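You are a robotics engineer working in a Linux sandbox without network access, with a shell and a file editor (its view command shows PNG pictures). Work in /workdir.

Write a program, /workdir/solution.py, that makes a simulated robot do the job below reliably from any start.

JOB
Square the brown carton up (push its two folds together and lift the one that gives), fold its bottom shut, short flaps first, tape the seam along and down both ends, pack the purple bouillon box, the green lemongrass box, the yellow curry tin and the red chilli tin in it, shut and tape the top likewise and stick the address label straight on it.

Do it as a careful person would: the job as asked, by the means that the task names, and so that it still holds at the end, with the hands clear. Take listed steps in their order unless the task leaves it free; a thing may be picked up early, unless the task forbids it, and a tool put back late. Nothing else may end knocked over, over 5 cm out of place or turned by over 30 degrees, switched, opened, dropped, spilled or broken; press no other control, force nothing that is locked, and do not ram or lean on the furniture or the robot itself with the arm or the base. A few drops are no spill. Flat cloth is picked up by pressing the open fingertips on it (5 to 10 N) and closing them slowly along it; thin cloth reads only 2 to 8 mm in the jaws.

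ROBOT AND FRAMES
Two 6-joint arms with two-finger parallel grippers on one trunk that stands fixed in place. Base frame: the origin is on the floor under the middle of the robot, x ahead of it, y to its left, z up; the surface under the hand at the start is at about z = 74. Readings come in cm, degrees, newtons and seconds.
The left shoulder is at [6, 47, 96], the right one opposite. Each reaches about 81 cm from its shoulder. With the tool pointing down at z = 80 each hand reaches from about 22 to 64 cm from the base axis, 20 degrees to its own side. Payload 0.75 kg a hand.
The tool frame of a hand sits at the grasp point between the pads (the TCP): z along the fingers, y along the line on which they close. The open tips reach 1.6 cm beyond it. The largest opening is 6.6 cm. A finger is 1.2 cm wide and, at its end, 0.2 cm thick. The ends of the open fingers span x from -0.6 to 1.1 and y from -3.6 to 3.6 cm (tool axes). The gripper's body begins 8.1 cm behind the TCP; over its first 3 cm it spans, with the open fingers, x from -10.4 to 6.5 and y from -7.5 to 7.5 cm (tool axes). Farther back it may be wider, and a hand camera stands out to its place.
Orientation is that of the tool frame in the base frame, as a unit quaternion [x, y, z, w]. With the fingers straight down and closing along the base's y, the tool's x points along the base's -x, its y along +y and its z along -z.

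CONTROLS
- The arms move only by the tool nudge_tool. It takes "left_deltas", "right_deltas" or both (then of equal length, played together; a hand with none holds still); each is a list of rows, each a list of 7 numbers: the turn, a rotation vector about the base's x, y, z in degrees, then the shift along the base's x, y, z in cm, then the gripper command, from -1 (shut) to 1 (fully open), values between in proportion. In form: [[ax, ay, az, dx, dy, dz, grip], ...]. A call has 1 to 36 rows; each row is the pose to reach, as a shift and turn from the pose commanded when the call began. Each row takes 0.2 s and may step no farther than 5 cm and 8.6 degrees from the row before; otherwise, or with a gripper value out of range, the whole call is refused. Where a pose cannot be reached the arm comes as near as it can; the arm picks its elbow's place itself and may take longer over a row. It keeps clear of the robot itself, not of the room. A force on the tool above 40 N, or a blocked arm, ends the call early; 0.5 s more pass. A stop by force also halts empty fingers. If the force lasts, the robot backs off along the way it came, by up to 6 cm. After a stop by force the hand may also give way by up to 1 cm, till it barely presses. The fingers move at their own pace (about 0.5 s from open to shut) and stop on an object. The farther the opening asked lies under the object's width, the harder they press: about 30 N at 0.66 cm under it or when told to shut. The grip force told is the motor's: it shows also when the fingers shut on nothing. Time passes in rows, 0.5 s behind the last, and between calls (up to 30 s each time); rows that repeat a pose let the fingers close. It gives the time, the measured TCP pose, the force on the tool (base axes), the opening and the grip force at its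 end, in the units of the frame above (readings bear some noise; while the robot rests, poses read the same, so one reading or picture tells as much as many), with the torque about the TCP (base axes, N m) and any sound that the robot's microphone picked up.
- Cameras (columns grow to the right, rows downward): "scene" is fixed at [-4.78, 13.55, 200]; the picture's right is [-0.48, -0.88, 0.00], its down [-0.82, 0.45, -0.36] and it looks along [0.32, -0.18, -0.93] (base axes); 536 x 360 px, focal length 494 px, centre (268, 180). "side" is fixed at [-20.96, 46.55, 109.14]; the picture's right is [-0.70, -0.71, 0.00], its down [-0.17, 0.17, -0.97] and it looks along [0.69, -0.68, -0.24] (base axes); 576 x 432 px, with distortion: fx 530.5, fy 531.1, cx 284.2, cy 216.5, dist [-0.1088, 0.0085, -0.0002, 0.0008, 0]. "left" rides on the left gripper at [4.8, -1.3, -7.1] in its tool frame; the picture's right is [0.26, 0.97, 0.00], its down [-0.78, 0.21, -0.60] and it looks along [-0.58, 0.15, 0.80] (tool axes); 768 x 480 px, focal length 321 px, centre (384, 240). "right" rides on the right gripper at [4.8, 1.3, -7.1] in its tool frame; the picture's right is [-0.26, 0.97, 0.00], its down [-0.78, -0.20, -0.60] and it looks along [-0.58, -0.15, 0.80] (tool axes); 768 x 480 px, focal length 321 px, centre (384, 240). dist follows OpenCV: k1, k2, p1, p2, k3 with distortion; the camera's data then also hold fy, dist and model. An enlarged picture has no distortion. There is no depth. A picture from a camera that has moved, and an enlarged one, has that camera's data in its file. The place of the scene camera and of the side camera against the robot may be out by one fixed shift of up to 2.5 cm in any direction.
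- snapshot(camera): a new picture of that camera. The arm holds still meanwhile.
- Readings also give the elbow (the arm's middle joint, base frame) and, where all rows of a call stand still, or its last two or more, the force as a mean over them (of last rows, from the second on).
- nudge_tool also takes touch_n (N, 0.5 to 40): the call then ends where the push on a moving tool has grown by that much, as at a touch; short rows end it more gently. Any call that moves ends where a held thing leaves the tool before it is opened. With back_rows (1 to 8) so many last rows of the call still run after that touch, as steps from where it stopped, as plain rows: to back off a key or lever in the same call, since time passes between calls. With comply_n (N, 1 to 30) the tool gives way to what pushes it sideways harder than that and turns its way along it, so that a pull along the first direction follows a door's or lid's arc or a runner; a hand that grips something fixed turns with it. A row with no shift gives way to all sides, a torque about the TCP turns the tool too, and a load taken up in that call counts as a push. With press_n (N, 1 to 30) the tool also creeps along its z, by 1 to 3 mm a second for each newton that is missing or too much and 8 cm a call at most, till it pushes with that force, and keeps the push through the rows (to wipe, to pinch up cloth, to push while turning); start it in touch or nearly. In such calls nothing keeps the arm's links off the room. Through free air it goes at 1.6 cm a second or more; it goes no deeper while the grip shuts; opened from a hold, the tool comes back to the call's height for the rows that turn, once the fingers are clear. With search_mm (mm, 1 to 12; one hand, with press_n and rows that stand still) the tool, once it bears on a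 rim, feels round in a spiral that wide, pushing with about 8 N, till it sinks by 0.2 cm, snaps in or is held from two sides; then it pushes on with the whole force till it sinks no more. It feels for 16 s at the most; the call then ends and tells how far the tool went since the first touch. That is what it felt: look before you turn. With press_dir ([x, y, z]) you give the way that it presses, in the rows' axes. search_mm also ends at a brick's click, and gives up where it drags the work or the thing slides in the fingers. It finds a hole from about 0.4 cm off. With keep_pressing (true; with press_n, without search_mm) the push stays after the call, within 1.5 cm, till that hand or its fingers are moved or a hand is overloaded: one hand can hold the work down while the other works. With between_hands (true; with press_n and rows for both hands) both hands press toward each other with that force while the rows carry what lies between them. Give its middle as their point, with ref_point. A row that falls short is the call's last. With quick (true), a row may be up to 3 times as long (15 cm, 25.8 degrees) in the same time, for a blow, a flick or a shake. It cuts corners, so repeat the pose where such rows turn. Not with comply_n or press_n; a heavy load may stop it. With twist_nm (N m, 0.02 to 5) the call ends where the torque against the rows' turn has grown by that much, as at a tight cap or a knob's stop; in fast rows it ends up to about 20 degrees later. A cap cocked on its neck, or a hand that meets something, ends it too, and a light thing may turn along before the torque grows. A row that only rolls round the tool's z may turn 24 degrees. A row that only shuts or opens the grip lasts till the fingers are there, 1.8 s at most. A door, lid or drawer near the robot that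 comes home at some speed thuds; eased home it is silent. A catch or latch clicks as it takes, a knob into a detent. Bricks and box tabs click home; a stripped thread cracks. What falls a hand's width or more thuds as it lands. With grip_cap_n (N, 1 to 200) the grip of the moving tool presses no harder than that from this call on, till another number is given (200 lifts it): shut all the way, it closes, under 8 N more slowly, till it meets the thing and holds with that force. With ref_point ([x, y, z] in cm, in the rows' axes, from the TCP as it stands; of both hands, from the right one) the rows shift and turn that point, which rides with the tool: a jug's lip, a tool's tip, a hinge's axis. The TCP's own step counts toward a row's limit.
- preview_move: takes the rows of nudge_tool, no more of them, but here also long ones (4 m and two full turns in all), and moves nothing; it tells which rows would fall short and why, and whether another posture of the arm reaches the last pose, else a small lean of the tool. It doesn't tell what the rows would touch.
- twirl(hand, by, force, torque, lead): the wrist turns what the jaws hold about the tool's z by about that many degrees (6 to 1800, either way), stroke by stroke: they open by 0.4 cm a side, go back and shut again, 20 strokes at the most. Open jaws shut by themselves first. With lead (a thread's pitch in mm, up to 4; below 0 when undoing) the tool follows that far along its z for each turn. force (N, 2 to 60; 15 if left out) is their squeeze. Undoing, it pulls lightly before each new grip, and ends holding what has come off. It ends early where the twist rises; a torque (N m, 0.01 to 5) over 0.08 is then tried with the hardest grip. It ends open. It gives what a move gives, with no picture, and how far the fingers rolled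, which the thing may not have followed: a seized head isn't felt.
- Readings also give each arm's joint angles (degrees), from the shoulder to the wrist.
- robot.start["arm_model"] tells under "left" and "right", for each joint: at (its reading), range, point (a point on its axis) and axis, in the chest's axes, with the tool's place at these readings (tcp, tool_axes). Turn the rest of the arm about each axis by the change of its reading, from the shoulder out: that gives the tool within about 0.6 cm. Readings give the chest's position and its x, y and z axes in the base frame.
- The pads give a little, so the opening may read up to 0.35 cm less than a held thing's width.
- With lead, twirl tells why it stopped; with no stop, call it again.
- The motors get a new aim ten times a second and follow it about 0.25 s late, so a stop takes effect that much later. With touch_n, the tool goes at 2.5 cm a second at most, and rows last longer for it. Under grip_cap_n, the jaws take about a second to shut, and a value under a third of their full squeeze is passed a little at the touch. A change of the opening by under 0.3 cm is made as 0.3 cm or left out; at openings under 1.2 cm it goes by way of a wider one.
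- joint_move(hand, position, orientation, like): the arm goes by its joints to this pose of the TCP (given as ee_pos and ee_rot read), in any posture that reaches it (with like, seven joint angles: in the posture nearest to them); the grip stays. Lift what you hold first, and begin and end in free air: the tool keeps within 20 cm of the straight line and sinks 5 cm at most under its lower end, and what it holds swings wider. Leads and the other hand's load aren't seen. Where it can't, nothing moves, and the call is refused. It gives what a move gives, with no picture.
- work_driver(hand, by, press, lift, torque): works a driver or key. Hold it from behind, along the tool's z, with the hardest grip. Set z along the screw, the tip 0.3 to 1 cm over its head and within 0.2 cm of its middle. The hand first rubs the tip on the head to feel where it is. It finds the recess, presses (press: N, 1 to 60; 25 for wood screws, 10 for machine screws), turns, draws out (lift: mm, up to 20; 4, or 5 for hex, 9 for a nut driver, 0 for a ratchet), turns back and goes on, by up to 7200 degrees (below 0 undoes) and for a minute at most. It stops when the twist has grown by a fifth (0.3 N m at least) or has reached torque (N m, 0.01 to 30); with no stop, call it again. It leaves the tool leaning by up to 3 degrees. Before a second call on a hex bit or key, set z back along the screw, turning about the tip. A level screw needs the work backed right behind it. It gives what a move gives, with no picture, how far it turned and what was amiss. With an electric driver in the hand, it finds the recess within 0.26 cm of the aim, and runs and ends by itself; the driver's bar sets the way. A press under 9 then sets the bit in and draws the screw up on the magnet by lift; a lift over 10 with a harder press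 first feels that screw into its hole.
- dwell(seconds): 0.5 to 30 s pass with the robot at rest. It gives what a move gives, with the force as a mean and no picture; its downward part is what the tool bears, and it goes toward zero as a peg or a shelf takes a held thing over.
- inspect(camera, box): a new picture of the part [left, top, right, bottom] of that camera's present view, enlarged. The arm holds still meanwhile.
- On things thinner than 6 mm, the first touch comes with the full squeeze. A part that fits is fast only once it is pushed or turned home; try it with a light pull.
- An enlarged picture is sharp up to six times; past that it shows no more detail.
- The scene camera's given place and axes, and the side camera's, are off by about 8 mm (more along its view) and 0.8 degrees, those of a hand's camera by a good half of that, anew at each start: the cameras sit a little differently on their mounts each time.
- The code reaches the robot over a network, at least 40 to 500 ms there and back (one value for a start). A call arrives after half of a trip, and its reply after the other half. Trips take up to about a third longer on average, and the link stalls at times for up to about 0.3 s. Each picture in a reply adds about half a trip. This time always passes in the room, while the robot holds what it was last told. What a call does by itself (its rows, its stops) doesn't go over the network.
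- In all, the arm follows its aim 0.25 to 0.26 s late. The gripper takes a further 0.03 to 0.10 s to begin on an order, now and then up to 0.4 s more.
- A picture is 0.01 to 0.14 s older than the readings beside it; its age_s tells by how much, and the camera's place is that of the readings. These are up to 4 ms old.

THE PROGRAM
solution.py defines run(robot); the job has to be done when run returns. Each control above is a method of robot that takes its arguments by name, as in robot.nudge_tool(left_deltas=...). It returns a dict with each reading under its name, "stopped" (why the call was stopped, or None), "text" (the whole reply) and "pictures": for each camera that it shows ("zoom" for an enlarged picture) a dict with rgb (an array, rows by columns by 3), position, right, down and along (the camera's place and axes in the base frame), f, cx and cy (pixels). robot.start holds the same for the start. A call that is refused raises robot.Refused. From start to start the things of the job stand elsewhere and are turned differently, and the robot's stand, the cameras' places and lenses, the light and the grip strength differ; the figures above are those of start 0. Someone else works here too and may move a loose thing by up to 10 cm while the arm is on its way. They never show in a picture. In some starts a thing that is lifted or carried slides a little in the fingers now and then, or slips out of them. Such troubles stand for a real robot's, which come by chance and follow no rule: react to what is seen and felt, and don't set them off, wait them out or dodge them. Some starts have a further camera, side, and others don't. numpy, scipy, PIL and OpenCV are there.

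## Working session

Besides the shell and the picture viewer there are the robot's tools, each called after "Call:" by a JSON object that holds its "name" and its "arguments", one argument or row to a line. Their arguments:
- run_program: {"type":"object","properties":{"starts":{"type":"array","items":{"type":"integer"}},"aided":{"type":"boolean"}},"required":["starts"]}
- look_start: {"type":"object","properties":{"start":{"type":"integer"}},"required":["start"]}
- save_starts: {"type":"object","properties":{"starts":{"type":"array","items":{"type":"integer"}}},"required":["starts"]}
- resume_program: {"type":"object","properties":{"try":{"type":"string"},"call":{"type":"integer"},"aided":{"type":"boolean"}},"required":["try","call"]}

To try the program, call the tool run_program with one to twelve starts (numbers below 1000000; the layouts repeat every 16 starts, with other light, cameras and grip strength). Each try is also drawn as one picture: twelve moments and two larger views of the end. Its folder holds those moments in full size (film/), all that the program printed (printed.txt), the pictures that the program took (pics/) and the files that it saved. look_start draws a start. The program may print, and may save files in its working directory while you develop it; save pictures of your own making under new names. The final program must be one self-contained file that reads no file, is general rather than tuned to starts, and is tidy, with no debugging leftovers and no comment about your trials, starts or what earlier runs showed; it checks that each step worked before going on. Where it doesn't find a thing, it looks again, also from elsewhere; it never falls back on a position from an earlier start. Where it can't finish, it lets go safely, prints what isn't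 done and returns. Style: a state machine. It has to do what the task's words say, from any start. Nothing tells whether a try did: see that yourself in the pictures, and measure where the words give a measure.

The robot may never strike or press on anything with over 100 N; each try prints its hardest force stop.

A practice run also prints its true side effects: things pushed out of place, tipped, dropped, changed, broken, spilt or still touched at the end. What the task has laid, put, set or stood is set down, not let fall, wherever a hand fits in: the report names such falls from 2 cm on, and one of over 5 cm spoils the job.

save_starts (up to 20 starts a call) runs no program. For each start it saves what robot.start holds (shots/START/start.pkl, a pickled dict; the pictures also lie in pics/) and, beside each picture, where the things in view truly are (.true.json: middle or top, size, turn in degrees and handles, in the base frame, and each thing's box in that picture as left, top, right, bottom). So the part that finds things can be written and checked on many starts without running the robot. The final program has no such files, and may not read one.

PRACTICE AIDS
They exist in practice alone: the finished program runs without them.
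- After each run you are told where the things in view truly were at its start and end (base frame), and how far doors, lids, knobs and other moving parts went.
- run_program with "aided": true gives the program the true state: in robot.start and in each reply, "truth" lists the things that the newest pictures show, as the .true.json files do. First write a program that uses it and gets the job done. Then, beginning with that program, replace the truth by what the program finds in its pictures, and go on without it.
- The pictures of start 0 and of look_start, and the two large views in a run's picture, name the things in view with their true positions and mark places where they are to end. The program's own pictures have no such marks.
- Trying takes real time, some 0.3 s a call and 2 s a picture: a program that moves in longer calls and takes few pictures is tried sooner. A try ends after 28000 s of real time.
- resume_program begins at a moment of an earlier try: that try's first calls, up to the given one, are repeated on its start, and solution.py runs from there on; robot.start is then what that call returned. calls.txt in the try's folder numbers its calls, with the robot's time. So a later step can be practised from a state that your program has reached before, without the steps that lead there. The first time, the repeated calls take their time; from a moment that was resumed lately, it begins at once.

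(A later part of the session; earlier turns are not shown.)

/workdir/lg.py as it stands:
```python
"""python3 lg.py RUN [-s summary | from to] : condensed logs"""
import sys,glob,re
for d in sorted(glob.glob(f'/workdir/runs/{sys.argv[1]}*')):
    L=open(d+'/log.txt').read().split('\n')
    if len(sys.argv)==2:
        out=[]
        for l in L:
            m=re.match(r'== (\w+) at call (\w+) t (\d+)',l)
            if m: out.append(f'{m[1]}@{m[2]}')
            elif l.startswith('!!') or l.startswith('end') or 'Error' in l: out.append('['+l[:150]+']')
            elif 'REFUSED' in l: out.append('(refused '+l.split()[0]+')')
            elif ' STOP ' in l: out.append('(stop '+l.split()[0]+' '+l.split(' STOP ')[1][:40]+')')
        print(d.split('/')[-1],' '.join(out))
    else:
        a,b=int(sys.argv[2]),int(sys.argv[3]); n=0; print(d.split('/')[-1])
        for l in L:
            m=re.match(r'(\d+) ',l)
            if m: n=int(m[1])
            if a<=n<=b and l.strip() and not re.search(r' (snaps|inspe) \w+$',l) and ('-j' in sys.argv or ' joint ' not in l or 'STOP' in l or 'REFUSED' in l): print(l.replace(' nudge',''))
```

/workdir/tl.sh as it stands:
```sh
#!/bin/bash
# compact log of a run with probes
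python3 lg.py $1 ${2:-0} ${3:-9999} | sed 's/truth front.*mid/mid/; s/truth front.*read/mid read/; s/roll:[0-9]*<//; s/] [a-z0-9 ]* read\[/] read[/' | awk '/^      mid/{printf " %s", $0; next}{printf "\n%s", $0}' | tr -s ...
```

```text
truly, at the start (base frame, cm): brown carton middle [45.5, -8.9, 74.2], turned -102.0 degrees; purple bouillon box middle [31.0, 7.4, 75.6], turned 2.0 degrees; brown carton inside top [41.2, -8.0, 81.8], turned -102.0 degrees; green lemongrass box middle [35.3, 17.6, 75.7], turned 170.0 degrees; yellow curry tin middle [47.6, 11.3, 75.9], turned 104.0 degrees; red chilli tin middle [47.9, 21.3, 75.8], turned 159.0 degrees; address label middle [58.3, 16.7, 81.5], turned -80.0 degrees; brown carton back bottom flap middle [33.8, -21.8, 75.1], turned to 0.0 degrees (shut 90.0, open 0.0); brown carton front bottom flap middle [36.8, -7.2, 74.2], turned to 0.0 degrees (shut 90.0, open 0.0); brown carton right bottom flap middle [33.5, -25.4, 74.4], turned to -0.0 degrees (shut 90.0, open 0.0); brown carton left bottom flap middle [37.9, -3.8, 74.8], turned to 0.0 degrees (shut 90.0, open 0.0); brown carton back wall middle [42.5, -23.6, 75.1], turned to 178.0 degrees (shut 90.0, open 0.0); brown carton right wall middle [41.8, -27.1, 74.4], turned to 2.0 degrees (shut 90.0, open 0.0); brown carton left wall middle [46.2, -5.5, 74.8], turned to 2.0 degrees (shut 90.0, open 0.0); blue toothpick holder middle [26.2, 33.5, 76.9], turned -90.0 degrees; brown carton back top flap middle [51.2, -25.4, 75.1], turned to 0.0 degrees (shut 90.0, open 0.0)
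truly, at the end (base frame, cm): brown carton middle [46.2, -7.6, 79.2], turned -41.0 degrees; purple bouillon box middle [44.0, -10.9, 76.3], turned 145.0 degrees; brown carton inside top [41.1, -13.4, 74.8], turned -41.0 degrees; green lemongrass box middle [39.1, -16.3, 76.4], turned -41.0 degrees; yellow curry tin middle [44.6, -11.1, 79.8], turned 6.0 degrees; red chilli tin middle [39.2, -16.5, 79.9], turned -119.0 degrees; address label middle [43.4, -11.3, 84.5], turned -132.0 degrees; wooden leg middle [33.9, -69.5, 78.0], turned -109.0 degrees; wooden leg middle [36.1, -74.4, 78.0], turned -90.0 degrees; wooden leg middle [36.1, -80.0, 78.0], turned -90.0 degrees; thumb nut middle [29.1, -67.1, 74.6], turned -89.0 degrees; wooden leg middle [27.6, -64.9, 75.0], turned 120.0 degrees; thumb nut middle [29.1, -61.3, 74.6], turned -90.0 degrees; green dip pot middle [26.2, 57.2, 75.8], turned -90.0 degrees; broth cup lid middle [33.4, 53.0, 75.4], turned -90.0 degrees; thumb nut middle [35.6, -85.7, 74.6], turned -90.0 degrees
truly, parts that move: brown carton back bottom flap turns from 90 (shut) to 0 (open) degrees: 0 at the start, -26.6 to 90.5 on the way, 90 at the end; brown carton front bottom flap turns from 90 (shut) to 0 (open) degrees: 0 at the start, -1.5 to 90.4 on the way, 90.1 at the end; brown carton right bottom flap turns from 90 (shut) to 0 (open) degrees: -0 at the start, -0.5 to 162 on the way, 89.7 at the end; brown carton left bottom flap turns from 90 (shut) to 0 (open) degrees: 0 at the start, 0 to 154.7 on the way, 89.7 at the end; brown carton back wall turns from 90 (shut) to 0 (open) degrees: 178 at the start, 45 to 178 on the way, 92.5 at the end; brown carton right wall turns from 90 (shut) to 0 (open) degrees: 2 at the start, 2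 to 135 on the way, 87.5 at the end; brown carton left wall turns from 90 (shut) to 0 (open) degrees: 2 at the start, 2 to 135 on the way, 87.5 at the end; brown carton back top flap turns from 90 (shut) to 0 (open) degrees: 0 at the start, -53.5 to 90.4 on the way, 90.3 at the end
return_gun: stopped in row 5 (right hand): the held thing left the tool; the commanded pose is now the measured one
find_gun: the tape gun is not where it was
The carton is packed, taped and labelled.

start 1059: the program ran to its end; ended at 1015 s after 761 calls; force stops 0; side effects: none; picture: runs/164_start1059/film.png
truly, at the start (base frame, cm): brown carton middle [37.2, -6.6, 74.2], turned -88.0 degrees; purple bouillon box middle [46.4, 21.8, 75.6], turned 165.0 degrees; brown carton inside top [32.7, -6.7, 81.8], turned -88.0 degrees; green lemongrass box middle [31.7, 21.8, 75.7], turned -159.0 degrees; yellow curry tin middle [35.4, 10.9, 75.9], turned 41.0 degrees; red chilli tin middle [56.0, -1.8, 75.8], turned 156.0 degrees; address label middle [58.0, 18.8, 81.5], turned -80.0 degrees; brown carton back bottom flap middle [28.8, -21.8, 75.1], turned to 0.0 degrees (shut 90.0, open 0.0); brown carton back wall middle [37.7, -21.5, 75.1], turned to 178.0 degrees (shut 90.0, open 0.0); brown carton front bottom flap middle [28.3, -6.8, 74.2], turned to 0.0 degrees (shut 90.0, open 0.0); brown carton left bottom flap middle [28.6, -3.3, 74.8], turned to 0.0 degrees (shut 90.0, open 0.0); brown carton left wall middle [37.1, -3.0, 74.8], turned to 2.0 degrees (shut 90.0, open 0.0); brown carton back top flap middle [46.6, -21.2, 75.1], turned to 0.0 degrees (shut 90.0, open 0.0); brown carton front top flap middle [46.1, -6.3, 74.2], turned to 0.0 degrees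 (shut 90.0, open 0.0); brown carton left top flap middle [45.6, -2.8, 74.8], turned to 0.0 degrees (shut 90.0, open 0.0); blue toothpick holder middle [26.2, 38.5, 76.9], turned -90.0 degrees
truly, at the end (base frame, cm): brown carton middle [46.4, -8.2, 79.2], turned -43.0 degrees; purple bouillon box middle [44.1, -11.3, 76.3], turned -36.0 degrees; brown carton inside top [41.1, -13.8, 74.8], turned -43.0 degrees; green lemongrass box middle [39.2, -16.7, 76.4], turned -42.0 degrees; yellow curry tin middle [44.2, -10.6, 79.8], turned 95.0 degrees; red chilli tin middle [39.3, -17.2, 79.9], turned 93.0 degrees; address label middle [43.4, -11.9, 84.5], turned -135.0 degrees; wooden leg middle [36.1, -69.4, 78.0], turned -90.0 degrees; wooden leg middle [36.1, -63.8, 78.0], turned -90.0 degrees; wooden leg middle [36.1, -75.0, 78.0], turned -90.0 degrees; wooden leg middle [36.1, -58.2, 78.0], turned -90.0 degrees; green dip pot middle [26.2, 62.2, 75.8], turned -90.0 degrees; thumb nut middle [29.1, -67.5, 74.6], turned -90.0 degrees; thumb nut middle [29.1, -61.9, 74.6], turned -90.0 degrees; snuffer lid middle [27.1, -75.4, 75.1], turned -90.0 degrees; broth cup lid middle [33.4, 58.0, 75.4], turned -90.0 degrees
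truly, parts that move: brown carton back bottom flap turns from 90 (shut) to 0 (open) degrees: 0 at the start, -31.5 to 90.5 on the way, 90 at the end; brown carton back wall turns from 90 (shut) to 0 (open) degrees: 178 at the start, 45 to 178 on the way, 92.5 at the end; brown carton front bottom flap turns from 90 (shut) to 0 (open) degrees: 0 at the start, -1 to 90.4 on the way, 90 at the end; brown carton left bottom flap turns from 90 (shut) to 0 (open) degrees: 0 at the start, 0 to 152.5 on the way, 89.7 at the end; brown carton left wall turns from 90 (shut) to 0 (open) degrees: 2 at the start, 2 to 135 on the way, 87.5 at the end; brown carton back top flap turns from 90 (shut) to 0 (open) degrees: 0 at the start, -53.8 to 90.4 on the way, 90.3 at the end; brown carton front top flap turns from 90 (shut) to 0 (open) degrees: 0 at the start, -52.3 to 90.4 on the way, 90.4 at the end; brown carton left top flap turns from 90 (shut) to 0 (open) degrees: 0 at the start, 0 to 154.3 on the way, 91.5 at the end
pack: the purple bouillon box is not where it was
The carton is packed, taped and labelled.

start 1076: the program ran to its end; ended at 1045 s after 727 calls; force stops 0; side effects: none; picture: runs/164_start1076/film.png
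truly, at the start (base frame, cm): brown carton middle [38.2, -7.2, 74.2], turned -80.0 degrees; purple bouillon box middle [37.1, 15.9, 75.6], turned -93.0 degrees; brown carton inside top [33.8, -8.0, 81.8], turned -80.0 degrees; green lemongrass box middle [35.2, 26.6, 75.7], turned -9.0 degrees; yellow curry tin middle [47.3, 11.6, 75.9], turned 154.0 degrees; red chilli tin middle [47.1, 21.9, 75.8], turned 43.0 degrees; address label middle [57.5, 16.6, 81.5], turned -80.0 degrees; brown carton left bottom flap middle [29.2, -5.3, 74.8], turned to 0.0 degrees (shut 90.0, open 0.0); brown carton front bottom flap middle [29.4, -8.8, 74.2], turned to 0.0 degrees (shut 90.0, open 0.0); brown carton left wall middle [37.5, -3.8, 74.8], turned to 2.0 degrees (shut 90.0, open 0.0); brown carton back bottom flap middle [32.1, -23.6, 75.1], turned to 0.0 degrees (shut 90.0, open 0.0); brown carton left top flap middle [45.9, -2.3, 74.8], turned to 0.0 degrees (shut 90.0, open 0.0); brown carton front top flap middle [46.9, -5.7, 74.2], turned to 0.0 degrees (shut 90.0, open 0.0); brown carton back wall middle [40.8, -22.0, 75.1], turned to 178.0 degrees (shut 90.0, open 0.0); brown carton right bottom flap middle [33.1, -27.0, 74.4], turned to -0.0 degrees (shut 90.0, open 0.0); brown carton right wall middle [41.4, -25.5, 74.4], turned to 2.0 degrees (shut 90.0, open 0.0)
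truly, at the end (base frame, cm): brown carton middle [47.5, -7.9, 79.2], turned -45.0 degrees; purple bouillon box middle [44.6, -10.8, 76.3], turned -41.0 degrees; brown carton inside top [42.1, -13.3, 74.8], turned -45.0 degrees; green lemongrass box middle [39.6, -16.0, 76.4], turned 134.0 degrees; yellow curry tin middle [45.6, -10.0, 79.8], turned 57.0 degrees; red chilli tin middle [39.6, -16.5, 79.9], turned -64.0 degrees; address label middle [44.2, -11.4, 84.5], turned -136.0 degrees; wooden leg middle [41.1, -69.4, 78.0], turned -90.0 degrees; wooden leg middle [41.1, -63.8, 78.0], turned -90.0 degrees; wooden leg middle [41.1, -75.0, 78.0], turned -90.0 degrees; green dip pot middle [31.2, 62.2, 75.8], turned -90.0 degrees; wooden leg middle [41.1, -58.2, 78.0], turned -90.0 degrees; thumb nut middle [34.1, -67.5, 74.6], turned -90.0 degrees; snuffer lid middle [32.1, -75.4, 75.1], turned -90.0 degrees; thumb nut middle [34.1, -61.9, 74.6], turned -90.0 degrees; broth cup lid middle [38.4, 58.0, 75.4], turned -90.0 degrees
truly, parts that move: brown carton left bottom flap turns from 90 (shut) to 0 (open) degrees: 0 at the start, 0 to 155.3 on the way, 89.7 at the end; brown carton front bottom flap turns from 90 (shut) to 0 (open) degrees: 0 at the start, -1.6 to 90.4 on the way, 90 at the end; brown carton left wall turns from 90 (shut) to 0 (open) degrees: 2 at the start, 2 to 135 on the way, 87.5 at the end; brown carton back bottom flap turns from 90 (shut) to 0 (open) degrees: 0 at the start, -25.6 to 90.4 on the way, 90 at the end; brown carton left top flap turns from 90 (shut) to 0 (open) degrees: 0 at the start, 0 to 154.1 on the way, 91.5 at the end; brown carton front top flap turns from 90 (shut) to 0 (open) degrees: 0 at the start, -51.7 to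 90.4 on the way, 90.4 at the end; brown carton back wall turns from 90 (shut) to 0 (open) degrees: 178 at the start, 45 to 178 on the way, 92.5 at the end; brown carton right bottom flap turns from 90 (shut) to 0 (open) degrees: -0 at the start, -0.1 to 154.7 on the way, 89.7 at the end
The carton is packed, taped and labelled.

start 1019: the program ran to its end; ended at 1165 s after 715 calls; force stops 0; side effects: none; picture: runs/164_start1019/film.png
truly, at the start (base frame, cm): brown carton middle [36.9, -10.5, 74.2], turned -75.0 degrees; purple bouillon box middle [36.1, 9.2, 75.6], turned -2.0 degrees; brown carton inside top [32.5, -11.6, 81.8], turned -75.0 degrees; green lemongrass box middle [32.8, 19.5, 75.7], turned -74.0 degrees; yellow curry tin middle [52.4, 10.1, 75.9], turned -25.0 degrees; red chilli tin middle [51.6, 21.8, 75.8], turned 17.0 degrees; address label middle [63.4, 15.3, 81.5], turned -101.0 degrees; brown carton left wall middle [36.0, -7.1, 74.8], turned to 2.0 degrees (shut 90.0, open 0.0); brown carton left bottom flap middle [27.8, -9.2, 74.8], turned to 0.0 degrees (shut 90.0, open 0.0); brown carton front bottom flap middle [28.3, -12.7, 74.2], turned to 0.0 degrees (shut 90.0, open 0.0); brown carton left top flap middle [44.2, -4.9, 74.8], turned to 0.0 degrees (shut 90.0, open 0.0); brown carton front top flap middle [45.5, -8.2, 74.2], turned to 0.0 degrees (shut 90.0, open 0.0); blue toothpick holder middle [31.2, 33.5, 76.9], turned -90.0 degrees; black pepper shaker middle [38.4, 36.5, 76.8], turned -90.0 degrees; brown carton back wall middle [40.7, -25.0, 75.1], turned to 178.0 degrees (shut 90.0, open 0.0); brown carton back bottom flap middle [32.1, -27.2, 75.1], turned to 0.0 degrees (shut 90.0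, open 0.0)
truly, at the end (base frame, cm): brown carton middle [46.2, -6.8, 79.2], turned -45.0 degrees; purple bouillon box middle [43.9, -10.0, 76.3], turned -43.0 degrees; brown carton inside top [40.8, -12.3, 74.8], turned -45.0 degrees; green lemongrass box middle [38.5, -15.1, 76.4], turned -43.0 degrees; yellow curry tin middle [44.6, -9.3, 79.8], turned 48.0 degrees; red chilli tin middle [38.8, -15.0, 79.9], turned 92.0 degrees; address label middle [43.7, -10.4, 84.5], turned -134.0 degrees; wooden leg middle [41.1, -68.8, 78.0], turned -90.0 degrees; wooden leg middle [41.1, -74.4, 78.0], turned -90.0 degrees; wooden leg middle [41.1, -63.2, 78.0], turned -90.0 degrees; wooden leg middle [41.1, -80.0, 78.0], turned -90.0 degrees; thumb nut middle [34.1, -66.9, 74.6], turned -90.0 degrees; thumb nut middle [34.1, -61.3, 74.6], turned -90.0 degrees; green dip pot middle [31.2, 57.2, 75.8], turned -90.0 degrees; broth cup lid middle [38.4, 53.0, 75.4], turned -90.0 degrees; thumb nut middle [40.6, -85.7, 74.6], turned -90.0 degrees
truly, parts that move: brown carton left wall turns from 90 (shut) to 0 (open) degrees: 2 at the start, 2 to 135 on the way, 87.5 at the end; brown carton left bottom flap turns from 90 (shut) to 0 (open) degrees: 0 at the start, 0 to 154.9 on the way, 89.7 at the end; brown carton front bottom flap turns from 90 (shut) to 0 (open) degrees: 0 at the start, -1.4 to 90.4 on the way, 90 at the end; brown carton left top flap turns from 90 (shut) to 0 (open) degrees: 0 at the start, 0 to 152.8 on the way, 91.9 at the end; brown carton front top flap turns from 90 (shut) to 0 (open) degrees: 0 at the start, -52 to 90.4 on the way, 90.4 at the end; brown carton back wall turns from 90 (shut) to 0 (open) degrees: 178 at the start, 45 to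 178 on the way, 92.5 at the end; brown carton back bottom flap turns from 90 (shut) to 0 (open) degrees: 0 at the start, -29.8 to 90.5 on the way, 90 at the end; brown carton back top flap turns from 90 (shut) to 0 (open) degrees: 0 at the start, -53.3 to 90.5 on the way, 90.4 at the end
pack: the red chilli tin is not where it was
The carton is packed, taped and labelled.

start 1045: the program ran to its end; ended at 1198 s after 761 calls; force stops 0; side effects: none; picture: runs/164_start1045/film.png
truly, at the start (base frame, cm): brown carton middle [37.3, -12.5, 74.2], turned -80.0 degrees; purple bouillon box middle [39.0, 12.4, 75.6], turned 7.0 degrees; brown carton inside top [32.9, -13.3, 81.8], turned -80.0 degrees; green lemongrass box middle [26.5, 11.8, 75.7], turned 120.0 degrees; yellow curry tin middle [43.1, 4.2, 75.9], turned -90.0 degrees; red chilli tin middle [56.9, -12.1, 75.8], turned -135.0 degrees; address label middle [57.0, 12.3, 81.5], turned -114.0 degrees; brown carton left bottom flap middle [28.3, -10.5, 74.8], turned to 0.0 degrees (shut 90.0, open 0.0); brown carton front bottom flap middle [28.5, -14.1, 74.2], turned to 0.0 degrees (shut 90.0, open 0.0); brown carton left wall middle [36.7, -9.1, 74.8], turned to 2.0 degrees (shut 90.0, open 0.0); brown carton back bottom flap middle [31.2, -28.8, 75.1], turned to 0.0 degrees (shut 90.0, open 0.0); brown carton back wall middle [39.9, -27.3, 75.1], turned to 178.0 degrees (shut 90.0, open 0.0); brown carton left top flap middle [45.0, -7.6, 74.8], turned to 0.0 degrees (shut 90.0, open 0.0); brown carton front top flap middle [46.0, -11.0, 74.2], turned to 0.0 degrees (shut 90.0, open 0.0); blue toothpick holder middle [26.2, 28.5, 76.9], turned -90.0 degrees; black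 pepper shaker middle [33.4, 31.5, 76.8], turned -90.0 degrees
truly, at the end (base frame, cm): brown carton middle [45.7, -7.4, 79.2], turned -42.0 degrees; purple bouillon box middle [42.7, -10.1, 76.3], turned 135.0 degrees; brown carton inside top [40.6, -13.1, 74.8], turned -42.0 degrees; green lemongrass box middle [38.2, -15.6, 76.4], turned -41.0 degrees; yellow curry tin middle [43.3, -9.8, 79.8], turned 11.0 degrees; red chilli tin middle [37.9, -15.5, 79.9], turned 5.0 degrees; address label middle [43.4, -11.3, 84.5], turned -132.0 degrees; wooden leg middle [36.1, -68.2, 78.0], turned -90.0 degrees; wooden leg middle [36.1, -73.8, 78.0], turned -90.0 degrees; wooden leg middle [36.1, -79.4, 78.0], turned -90.0 degrees; thumb nut middle [29.1, -66.3, 74.6], turned -90.0 degrees; thumb nut middle [29.1, -71.9, 74.6], turned -90.0 degrees; wooden leg middle [36.1, -85.0, 78.0], turned -90.0 degrees; thumb nut middle [29.1, -77.5, 74.6], turned -90.0 degrees; steel drip dish middle [49.6, -68.5, 75.0], turned -90.0 degrees; snuffer lid middle [27.1, -85.4, 75.1], turned -90.0 degrees
truly, parts that move: brown carton left bottom flap turns from 90 (shut) to 0 (open) degrees: 0 at the start, 0 to 153.3 on the way, 89.7 at the end; brown carton front bottom flap turns from 90 (shut) to 0 (open) degrees: 0 at the start, -1.1 to 90.3 on the way, 90 at the end; brown carton left wall turns from 90 (shut) to 0 (open) degrees: 2 at the start, 2 to 135 on the way, 87.5 at the end; brown carton back bottom flap turns from 90 (shut) to 0 (open) degrees: 0 at the start, -32.7 to 90.4 on the way, 90 at the end; brown carton back wall turns from 90 (shut) to 0 (open) degrees: 178 at the start, 45 to 178 on the way, 92.5 at the end; brown carton left top flap turns from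 90 (shut) to 0 (open) degrees: 0 at the start, 0 to 150.5 on the way, 90.3 at the end; brown carton front top flap turns from 90 (shut) to 0 (open) degrees: 0 at the start, -54.7 to 90.4 on the way, 90.3 at the end; brown carton back top flap turns from 90 (shut) to 0 (open) degrees: 0 at the start, -53.4 to 90.4 on the way, 90.3 at the end
The carton is packed, taped and labelled.

start 1096: the program ran to its end; ended at 1167 s after 691 calls; force stops 0; side effects: none; picture: runs/164_start1096/film.png
truly, at the start (base frame, cm): brown carton middle [43.1, -2.4, 74.2], turned -76.0 degrees; purple bouillon box middle [36.5, 14.4, 75.6], turned 177.0 degrees; brown carton inside top [38.8, -3.4, 81.8], turned -76.0 degrees; green lemongrass box middle [39.8, 23.9, 75.7], turned 159.0 degrees; yellow curry tin middle [52.4, 16.5, 75.9], turned -108.0 degrees; red chilli tin middle [52.5, 27.1, 75.8], turned 156.0 degrees; address label middle [62.8, 21.5, 81.5], turned -105.0 degrees; blue toothpick holder middle [36.2, 43.5, 76.9], turned -90.0 degrees; brown carton left bottom flap middle [34.1, -1.0, 74.8], turned to 0.0 degrees (shut 90.0, open 0.0); brown carton front bottom flap middle [34.5, -4.5, 74.2], turned to 0.0 degrees (shut 90.0, open 0.0); black pepper shaker middle [43.4, 46.5, 76.8], turned -90.0 degrees; brown carton back bottom flap middle [38.0, -19.0, 75.1], turned to 0.0 degrees (shut 90.0, open 0.0); brown carton left wall middle [42.3, 1.0, 74.8], turned to 2.0 degrees (shut 90.0, open 0.0); small sherry glass middle [36.2, 50.5, 76.8], turned -90.0 degrees; brown carton right bottom flap middle [39.2, -22.4, 74.4], turned to -0.0 degrees (shut 90.0, open 0.0); label feeder middle [65.3, 20.9, 77.7], turned -105.0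 degrees
truly, at the end (base frame, cm): brown carton middle [47.5, -8.9, 79.2], turned -44.0 degrees; purple bouillon box middle [45.2, -11.5, 76.3], turned 141.0 degrees; brown carton inside top [42.2, -14.4, 74.8], turned -44.0 degrees; green lemongrass box middle [40.0, -16.9, 76.4], turned 135.0 degrees; yellow curry tin middle [45.3, -10.7, 79.8], turned -27.0 degrees; red chilli tin middle [40.0, -17.1, 79.9], turned -126.0 degrees; address label middle [44.9, -12.5, 84.5], turned -133.0 degrees; green dip pot middle [36.2, 67.2, 75.8], turned -90.0 degrees; wooden leg middle [46.1, -70.0, 78.0], turned -90.0 degrees; wooden leg middle [46.1, -64.4, 78.0], turned -90.0 degrees; snuffer lid middle [37.1, -70.4, 75.1], turned -90.0 degrees; yellow dip pot middle [36.2, 58.5, 75.8], turned -90.0 degrees; thumb nut middle [39.1, -62.5, 74.6], turned -90.0 degrees; brass flame cover middle [38.1, -78.8, 74.9], turned -90.0 degrees; wooden leg middle [46.1, -58.8, 78.0], turned -90.0 degrees; broth cup lid middle [43.4, 63.0, 75.4], turned -90.0 degrees
truly, parts that move: brown carton left bottom flap turns from 90 (shut) to 0 (open) degrees: 0 at the start, 0 to 153.6 on the way, 89.7 at the end; brown carton front bottom flap turns from 90 (shut) to 0 (open) degrees: 0 at the start, -1.9 to 90.4 on the way, 90 at the end; brown carton back bottom flap turns from 90 (shut) to 0 (open) degrees: 0 at the start, -23.2 to 90.5 on the way, 90 at the end; brown carton left wall turns from 90 (shut) to 0 (open) degrees: 2 at the start, 2 to 135 on the way, 87.5 at the end; brown carton right bottom flap turns from 90 (shut) to 0 (open) degrees: -0 at the start, -0.7 to 160.1 on the way, 89.7 at the end; brown carton left top flap turns from 90 (shut) to 0 (open) degrees: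 0 at the start, -0.3 to 157.3 on the way, 94.7 at the end; brown carton front top flap turns from 90 (shut) to 0 (open) degrees: 0 at the start, -52.4 to 90.5 on the way, 90.4 at the end; brown carton back wall turns from 90 (shut) to 0 (open) degrees: 178 at the start, 45 to 178 on the way, 92.5 at the end
The carton is packed, taped and labelled.

start 1082: the program ran to its end; ended at 1344 s after 762 calls; force stops 1, the hardest at 40 N; side effects: none; picture: runs/164_start1082/film.png
truly, at the start (base frame, cm): purple bouillon box middle [28.0, 6.3, 75.6], turned -37.0 degrees; brown carton inside top [28.8, -19.2, 81.8], turned -61.0 degrees; green lemongrass box middle [30.4, 16.5, 75.7], turned 3.0 degrees; yellow curry tin middle [50.6, 1.6, 75.9], turned 10.0 degrees; red chilli tin middle [39.7, 4.4, 75.8], turned 39.0 degrees; address label middle [57.0, 13.5, 81.5], turned -88.0 degrees; brown carton back wall middle [39.9, -30.2, 75.1], turned to 178.0 degrees (shut 90.0, open 0.0); brown carton back bottom flap middle [32.1, -34.4, 75.1], turned to 0.0 degrees (shut 90.0, open 0.0); brown carton back top flap middle [47.7, -25.9, 75.1], turned to 0.0 degrees (shut 90.0, open 0.0); brown carton right bottom flap middle [34.1, -37.3, 74.4], turned to -0.0 degrees (shut 90.0, open 0.0); brown carton right top flap middle [49.0, -29.2, 74.4], turned to -0.0 degrees (shut 90.0, open 0.0); red tape gun middle [39.1, -51.2, 76.9], turned 9.0 degrees; brown carton front bottom flap middle [24.9, -21.3, 74.2], turned to 0.0 degrees (shut 90.0, open 0.0); brown carton left wall middle [31.0, -13.9, 74.8], turned to 2.0 degrees (shut 90.0, open 0.0); brown carton front top flap middle [40.5, -12.8, 74.2], turned to 0.0 degrees (shut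 90.0, open 0.0); brown carton left bottom flap middle [23.6, -18.0, 74.8], turned to 0.0 degrees (shut 90.0, open 0.0)
truly, at the end (base frame, cm): brown carton middle [48.4, -7.0, 79.2], turned -42.0 degrees; purple bouillon box middle [46.5, -9.8, 76.3], turned -36.0 degrees; brown carton inside top [43.2, -12.7, 74.8], turned -42.0 degrees; green lemongrass box middle [41.5, -15.5, 76.4], turned 136.0 degrees; yellow curry tin middle [46.7, -9.3, 79.8], turned 96.0 degrees; red chilli tin middle [41.5, -15.4, 79.9], turned -178.0 degrees; address label middle [45.7, -10.8, 84.5], turned -132.0 degrees; wooden leg middle [36.1, -68.2, 78.0], turned -90.0 degrees; wooden leg middle [36.1, -73.8, 78.0], turned -90.0 degrees; wooden leg middle [36.1, -79.4, 78.0], turned -90.0 degrees; thumb nut middle [29.1, -66.3, 74.6], turned -90.0 degrees; wooden leg middle [36.1, -85.0, 78.0], turned -90.0 degrees; green dip pot middle [26.2, 52.2, 75.8], turned -90.0 degrees; steel drip dish middle [49.6, -68.5, 75.0], turned -90.0 degrees; snuffer lid middle [27.1, -85.4, 75.1], turned -90.0 degrees; red tape gun middle [41.8, -51.5, 76.9], turned 11.0 degrees
truly, parts that move: brown carton back wall turns from 90 (shut) to 0 (open) degrees: 178 at the start, 45 to 178 on the way, 92.5 at the end; brown carton back bottom flap turns from 90 (shut) to 0 (open) degrees: 0 at the start, -29.1 to 90.4 on the way, 90 at the end; brown carton back top flap turns from 90 (shut) to 0 (open) degrees: 0 at the start, -53.4 to 90.4 on the way, 90.4 at the end; brown carton right bottom flap turns from 90 (shut) to 0 (open) degrees: -0 at the start, -0.5 to 157.2 on the way, 89.7 at the end; brown carton right top flap turns from 90 (shut) to 0 (open) degrees: -0 at the start, -0.5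 to 157.1 on the way, 94.7 at the end; brown carton front bottom flap turns from 90 (shut) to 0 (open) degrees: 0 at the start, -0.5 to 90.4 on the way, 90 at the end; brown carton left wall turns from 90 (shut) to 0 (open) degrees: 2 at the start, 2 to 135 on the way, 87.5 at the end; brown carton front top flap turns from 90 (shut) to 0 (open) degrees: 0 at the start, -53.9 to 90.4 on the way, 90.4 at the end
return_gun: stopped in row 21 (right hand): the force on the tool passed its limit at 40 N (the readings are from after the stop); the commanded pose is now the measured one
The carton is packed, taped and labelled.

start 1069: the program ran to its end; ended at 1120 s after 786 calls; force stops 0; side effects: none; picture: runs/164_start1069/film.png
truly, at the start (base frame, cm): purple bouillon box middle [33.8, -0.9, 75.6], turned 157.0 degrees; brown carton inside top [38.3, -24.2, 81.8], turned -82.0 degrees; green lemongrass box middle [32.9, 10.7, 75.7], turned -48.0 degrees; yellow curry tin middle [44.5, -6.1, 75.9], turned -116.0 degrees; red chilli tin middle [52.9, 10.4, 75.8], turned -53.0 degrees; address label middle [61.4, 6.8, 81.5], turned -93.0 degrees; brown carton left bottom flap middle [33.8, -21.4, 74.8], turned to 0.0 degrees (shut 90.0, open 0.0); brown carton left wall middle [42.2, -20.1, 74.8], turned to 2.0 degrees (shut 90.0, open 0.0); brown carton front bottom flap middle [33.9, -24.9, 74.2], turned to 0.0 degrees (shut 90.0, open 0.0); brown carton left top flap middle [50.6, -18.9, 74.8], turned to 0.0 degrees (shut 90.0, open 0.0); brown carton front top flap middle [51.5, -22.3, 74.2], turned to 0.0 degrees (shut 90.0, open 0.0); brown carton back bottom flap middle [36.1, -39.7, 75.1], turned to 0.0 degrees (shut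 90.0, open 0.0); brown carton back wall middle [44.9, -38.4, 75.1], turned to 178.0 degrees (shut 90.0, open 0.0); brown carton right bottom flap middle [37.0, -43.1, 74.4], turned to -0.0 degrees (shut 90.0, open 0.0); green dip pot middle [31.2, 47.2, 75.8], turned -90.0 degrees; brown carton right wall middle [45.4, -41.9, 74.4], turned to 2.0 degrees (shut 90.0, open 0.0)
truly, at the end (base frame, cm): brown carton middle [46.9, -8.5, 79.2], turned -42.0 degrees; purple bouillon box middle [43.7, -11.8, 76.3], turned 138.0 degrees; brown carton inside top [41.8, -14.2, 74.8], turned -42.0 degrees; green lemongrass box middle [39.6, -17.0, 76.4], turned -41.0 degrees; yellow curry tin middle [44.6, -10.5, 79.8], turned 40.0 degrees; red chilli tin middle [39.7, -16.9, 79.9], turned -159.0 degrees; address label middle [44.7, -12.3, 84.5], turned -131.0 degrees; wooden leg middle [41.1, -73.2, 78.0], turned -90.0 degrees; wooden leg middle [41.1, -78.8, 78.0], turned -90.0 degrees; thumb nut middle [34.1, -71.3, 74.6], turned -90.0 degrees; thumb nut middle [34.1, -76.9, 74.6], turned -90.0 degrees; wooden leg middle [41.1, -84.4, 78.0], turned -90.0 degrees; thumb nut middle [34.1, -82.5, 74.6], turned -90.0 degrees; wooden leg middle [41.1, -90.0, 78.0], turned -90.0 degrees; green dip pot middle [31.2, 47.2, 75.8], turned -90.0 degrees; snuffer lid middle [32.1, -90.4, 75.1], turned -90.0 degrees
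truly, parts that move: brown carton left bottom flap turns from 90 (shut) to 0 (open) degrees: 0 at the start, 0 to 148.1 on the way, 89.7 at the end; brown carton left wall turns from 90 (shut) to 0 (open) degrees: 2 at the start, 2 to 135 on the way, 87.5 at the end; brown carton front bottom flap turns from 90 (shut) to 0 (open) degrees: 0 at the start, -2.2 to 90.3 on the way, 90 at the end; brown carton left top flap turns from 90 (shut) to 0 (open) degrees: 0 at the start, 0 to 154.7 on the way, 91.8 at the end; brown carton front top flap turns from 90 (shut) to 0 (open) degrees: 0 at the start, -52.9 to 90.4 on the way, 90.4 at the end; brown carton back bottom flap turns from 90 (shut) to 0 (open) degrees: 0 at the start, -26 to 90.4 on the way, 90 at the end; brown carton back wall turns from 90 (shut) to 0 (open) degrees: 178 at the start, 45 to 178 on the way, 92.5 at the end; brown carton right bottom flap turns from 90 (shut) to 0 (open) degrees: -0 at the start, -0.1 to 156.5 on the way, 89.7 at the end
pack: the green lemongrass box is not where it was
The carton is packed, taped and labelled.

start 1095: the program ran to its end; ended at 1132 s after 841 calls; force stops 0; side effects: none; picture: runs/164_start1095/film.png
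truly, at the start (base frame, cm): brown carton middle [49.2, -17.8, 74.2], turned -107.0 degrees; purple bouillon box middle [26.9, -7.8, 75.6], turned 107.0 degrees; brown carton inside top [45.0, -16.5, 81.8], turned -107.0 degrees; green lemongrass box middle [26.4, 12.0, 75.7], turned -57.0 degrees; yellow curry tin middle [42.3, 2.2, 75.9], turned -106.0 degrees; red chilli tin middle [44.3, 13.0, 75.8], turned 22.0 degrees; address label middle [55.7, 8.0, 81.5], turned -66.0 degrees; brown carton back bottom flap middle [36.3, -29.5, 75.1], turned to 0.0 degrees (shut 90.0, open 0.0); brown carton back wall middle [44.8, -32.1, 75.1], turned to 178.0 degrees (shut 90.0, open 0.0); brown carton right bottom flap middle [35.6, -32.9, 74.4], turned to -0.0 degrees (shut 90.0, open 0.0); brown carton back top flap middle [53.3, -34.7, 75.1], turned to 0.0 degrees (shut 90.0, open 0.0); brown carton front bottom flap middle [40.8, -15.1, 74.2], turned to 0.0 degrees (shut 90.0, open 0.0); brown carton left bottom flap middle [42.2, -11.9, 74.8], turned to 0.0 degrees (shut 90.0, open 0.0); brown carton left wall middle [50.3, -14.4, 74.8], turned to 2.0 degrees (shut 90.0, open 0.0); brown carton front top flap middle [57.7, -20.4, 74.2], turned to 0.0 degrees (shut 90.0, open 0.0); red tape gun middle [41.7, -51.1, 76.9], turned -4.0 degrees
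truly, at the end (base frame, cm): brown carton middle [51.6, -11.3, 79.2], turned -45.0 degrees; purple bouillon box middle [48.9, -14.2, 76.3], turned 137.0 degrees; brown carton inside top [46.2, -16.7, 74.8], turned -45.0 degrees; green lemongrass box middle [43.7, -19.1, 76.4], turned -45.0 degrees; yellow curry tin middle [49.6, -14.0, 79.8], turned -35.0 degrees; red chilli tin middle [44.1, -19.2, 79.9], turned 118.0 degrees; address label middle [48.3, -15.0, 84.6], turned -137.0 degrees; wooden leg middle [36.1, -68.2, 78.0], turned -90.0 degrees; wooden leg middle [36.1, -73.8, 78.0], turned -90.0 degrees; wooden leg middle [36.1, -79.4, 78.0], turned -90.0 degrees; thumb nut middle [29.1, -71.9, 74.6], turned -90.0 degrees; thumb nut middle [29.1, -66.3, 74.6], turned -90.0 degrees; wooden leg middle [36.1, -85.0, 78.0], turned -90.0 degrees; thumb nut middle [29.1, -77.5, 74.6], turned -90.0 degrees; snuffer lid middle [27.1, -85.4, 75.1], turned -90.0 degrees; steel drip dish middle [49.6, -68.5, 75.0], turned -90.0 degrees
truly, parts that move: brown carton back bottom flap turns from 90 (shut) to 0 (open) degrees: 0 at the start, -29.3 to 90.5 on the way, 90 at the end; brown carton back wall turns from 90 (shut) to 0 (open) degrees: 178 at the start, 45 to 178 on the way, 92.5 at the end; brown carton right bottom flap turns from 90 (shut) to 0 (open) degrees: -0 at the start, -0.1 to 157.4 on the way, 89.7 at the end; brown carton back top flap turns from 90 (shut) to 0 (open) degrees: 0 at the start, -53.5 to 90.3 on the way, 90.2 at the end; brown carton front bottom flap turns from 90 (shut) to 0 (open) degrees: 0 at the start, -1.3 to 90.3 on the way, 90 at the end; brown carton left bottom flap turns from 90 (shut) to 0 (open) degrees: 0 at the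 start, 0 to 153.6 on the way, 89.7 at the end; brown carton left wall turns from 90 (shut) to 0 (open) degrees: 2 at the start, 2 to 135 on the way, 87.5 at the end; brown carton front top flap turns from 90 (shut) to 0 (open) degrees: 0 at the start, -51.8 to 90.4 on the way, 90.3 at the end
make_room: stopped in row 4 (left hand): the held thing left the tool; the commanded pose is now the measured one
while letting go: lost the purple bouillon box
while letting go: lost the purple bouillon box
pack: the purple bouillon box is not where it was
The carton is packed, taped and labelled.
```

```bash
cd /workdir && grep -B1 -A2 '^!!' runs/164_start1039/log.txt | cut -c1-200 | grep '^!!\|^=='; grep '^==\|^!!' runs/164_start1039/log.txt | grep -A6 return_gun; grep '^==\|^!!' runs/164_start1082/log.txt | grep -A3 return_gun; ./tl.sh 164_start1129 60 200 170 | grep 'purple\|^!!'
```

```text
!! return_gun: stopped in row 5 (right hand): the held thing left the tool; the commanded pose is now the measured one
!! find_gun: the tape gun is not where it was
!! The carton is packed, taped and labelled.
== return_gun at call 270 t 387 cpu 12
== find_gun at call 277 t 411 cpu 12
== check_tape at call 278 t 414 cpu 13
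== turn_over at call 292 t 429 cpu 14
== open_top at call 305 t 455 cpu 14
== pack at call 341 t 506 cpu 15
== pack at call 375 t 545 cpu 17
--
== return_gun at call 651 t 913 cpu 29
!! return_gun: stopped in row 5 (right hand): the held thing left the tool; the commanded pose is now the measured one
== find_gun at call 661 t 930 cpu 29
== find_gun at call 673 t 945 cpu 31
!! find_gun: the tape gun is not where it was
== find_gun at call 691 t 962 cpu 34
== find_gun at call 708 t 996 cpu 36
== find_gun at call 725 t 1035 cpu 38
== return_gun at call 300 t 528 cpu 19
== find_gun at call 307 t 554 cpu 19
== check_tape at call 308 t 557 cpu 20
== turn_over at call 322 t 578 cpu 21
--
== return_gun at call 705 t 1229 cpu 39
!! return_gun: stopped in row 21 (right hand): the force on the tool passed its limit at 40 N (the readings are from after the stop); the commanded pose is now the measured one
== find_gun at call 717 t 1262 cpu 40
== check_tape at call 717 t 1262 cpu 41
== stick_label at call 731 t 1284 cpu 41
 fit 070_021 purple share 0.68 n 54 x[27.1 -9.2 56.8] sd 0.06 | box [27.0, -9.3, 75.6] -124.0 t0
 fit 085_034 purple share 0.68 n 54 x[27.1 -9.2 56.7] sd 0.06 | box [27.0, -9.3, 75.6] -124.0 t0
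 fit 093_038 purple share 0.00 n 0 x[27.1 -9.2 56.7] sd 0.85 | box [28.0, -19.2, 75.6] -125.0 t0
 fit 094_039 purple share 0.00 n 0 x[27.1 -9.2 56.7] sd 0.85 | box [28.0, -19.2, 75.6] -125.0 t0
!! make_room: the purple bouillon box is not where it was
 fit 105_041 purple share 0.96 n 75 x[28. -19.1 55.7] sd 0.06 | box [28.0, -19.2, 75.6] -125.0 t0
 fit 112_045 purple share 0.55 n 52 x[27.6 -19. 56.1] sd 0.06 | box [28.0, -19.2, 75.6] -125.0 t0
 fit 113_046 purple share 0.53 n 52 x[27.6 -19. 56.1] sd 0.06 | box [28.0, -19.2, 75.6] -125.0 t0
!! make_room: the purple bouillon box is not where it was
 fit 123_048 purple share 0.94 n 73 x[28.1 -19.1 56. ] sd 0.06 | box [28.0, -19.2, 75.6] -125.0 t0
 fit 130_052 purple share 0.54 n 50 x[27.6 -19. 56. ] sd 0.06 | box [28.0, -19.2, 75.6] -125.0 t0
 fit 131_053 purple share 0.50 n 50 x[27.6 -19. 56. ] sd 0.06 | box [28.0, -19.2, 75.6] -125.0 t0
!! make_room: the purple bouillon box is not where it was
 fit 141_055 purple share 0.92 n 72 x[28.1 -19.1 55.4] sd 0.06 | box [28.0, -19.2, 75.6] -125.0 t0
 fit 148_059 purple share 0.54 n 51 x[27.6 -19. 56.1] sd 0.06 | box [28.0, -19.2, 75.6] -125.0 t0
 fit 164_061 purple share 0.78 n 54 x[26. 0.2 76.6] sd 0.07 | box [26.1, 0.2, 75.6] -106.0 t0
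```

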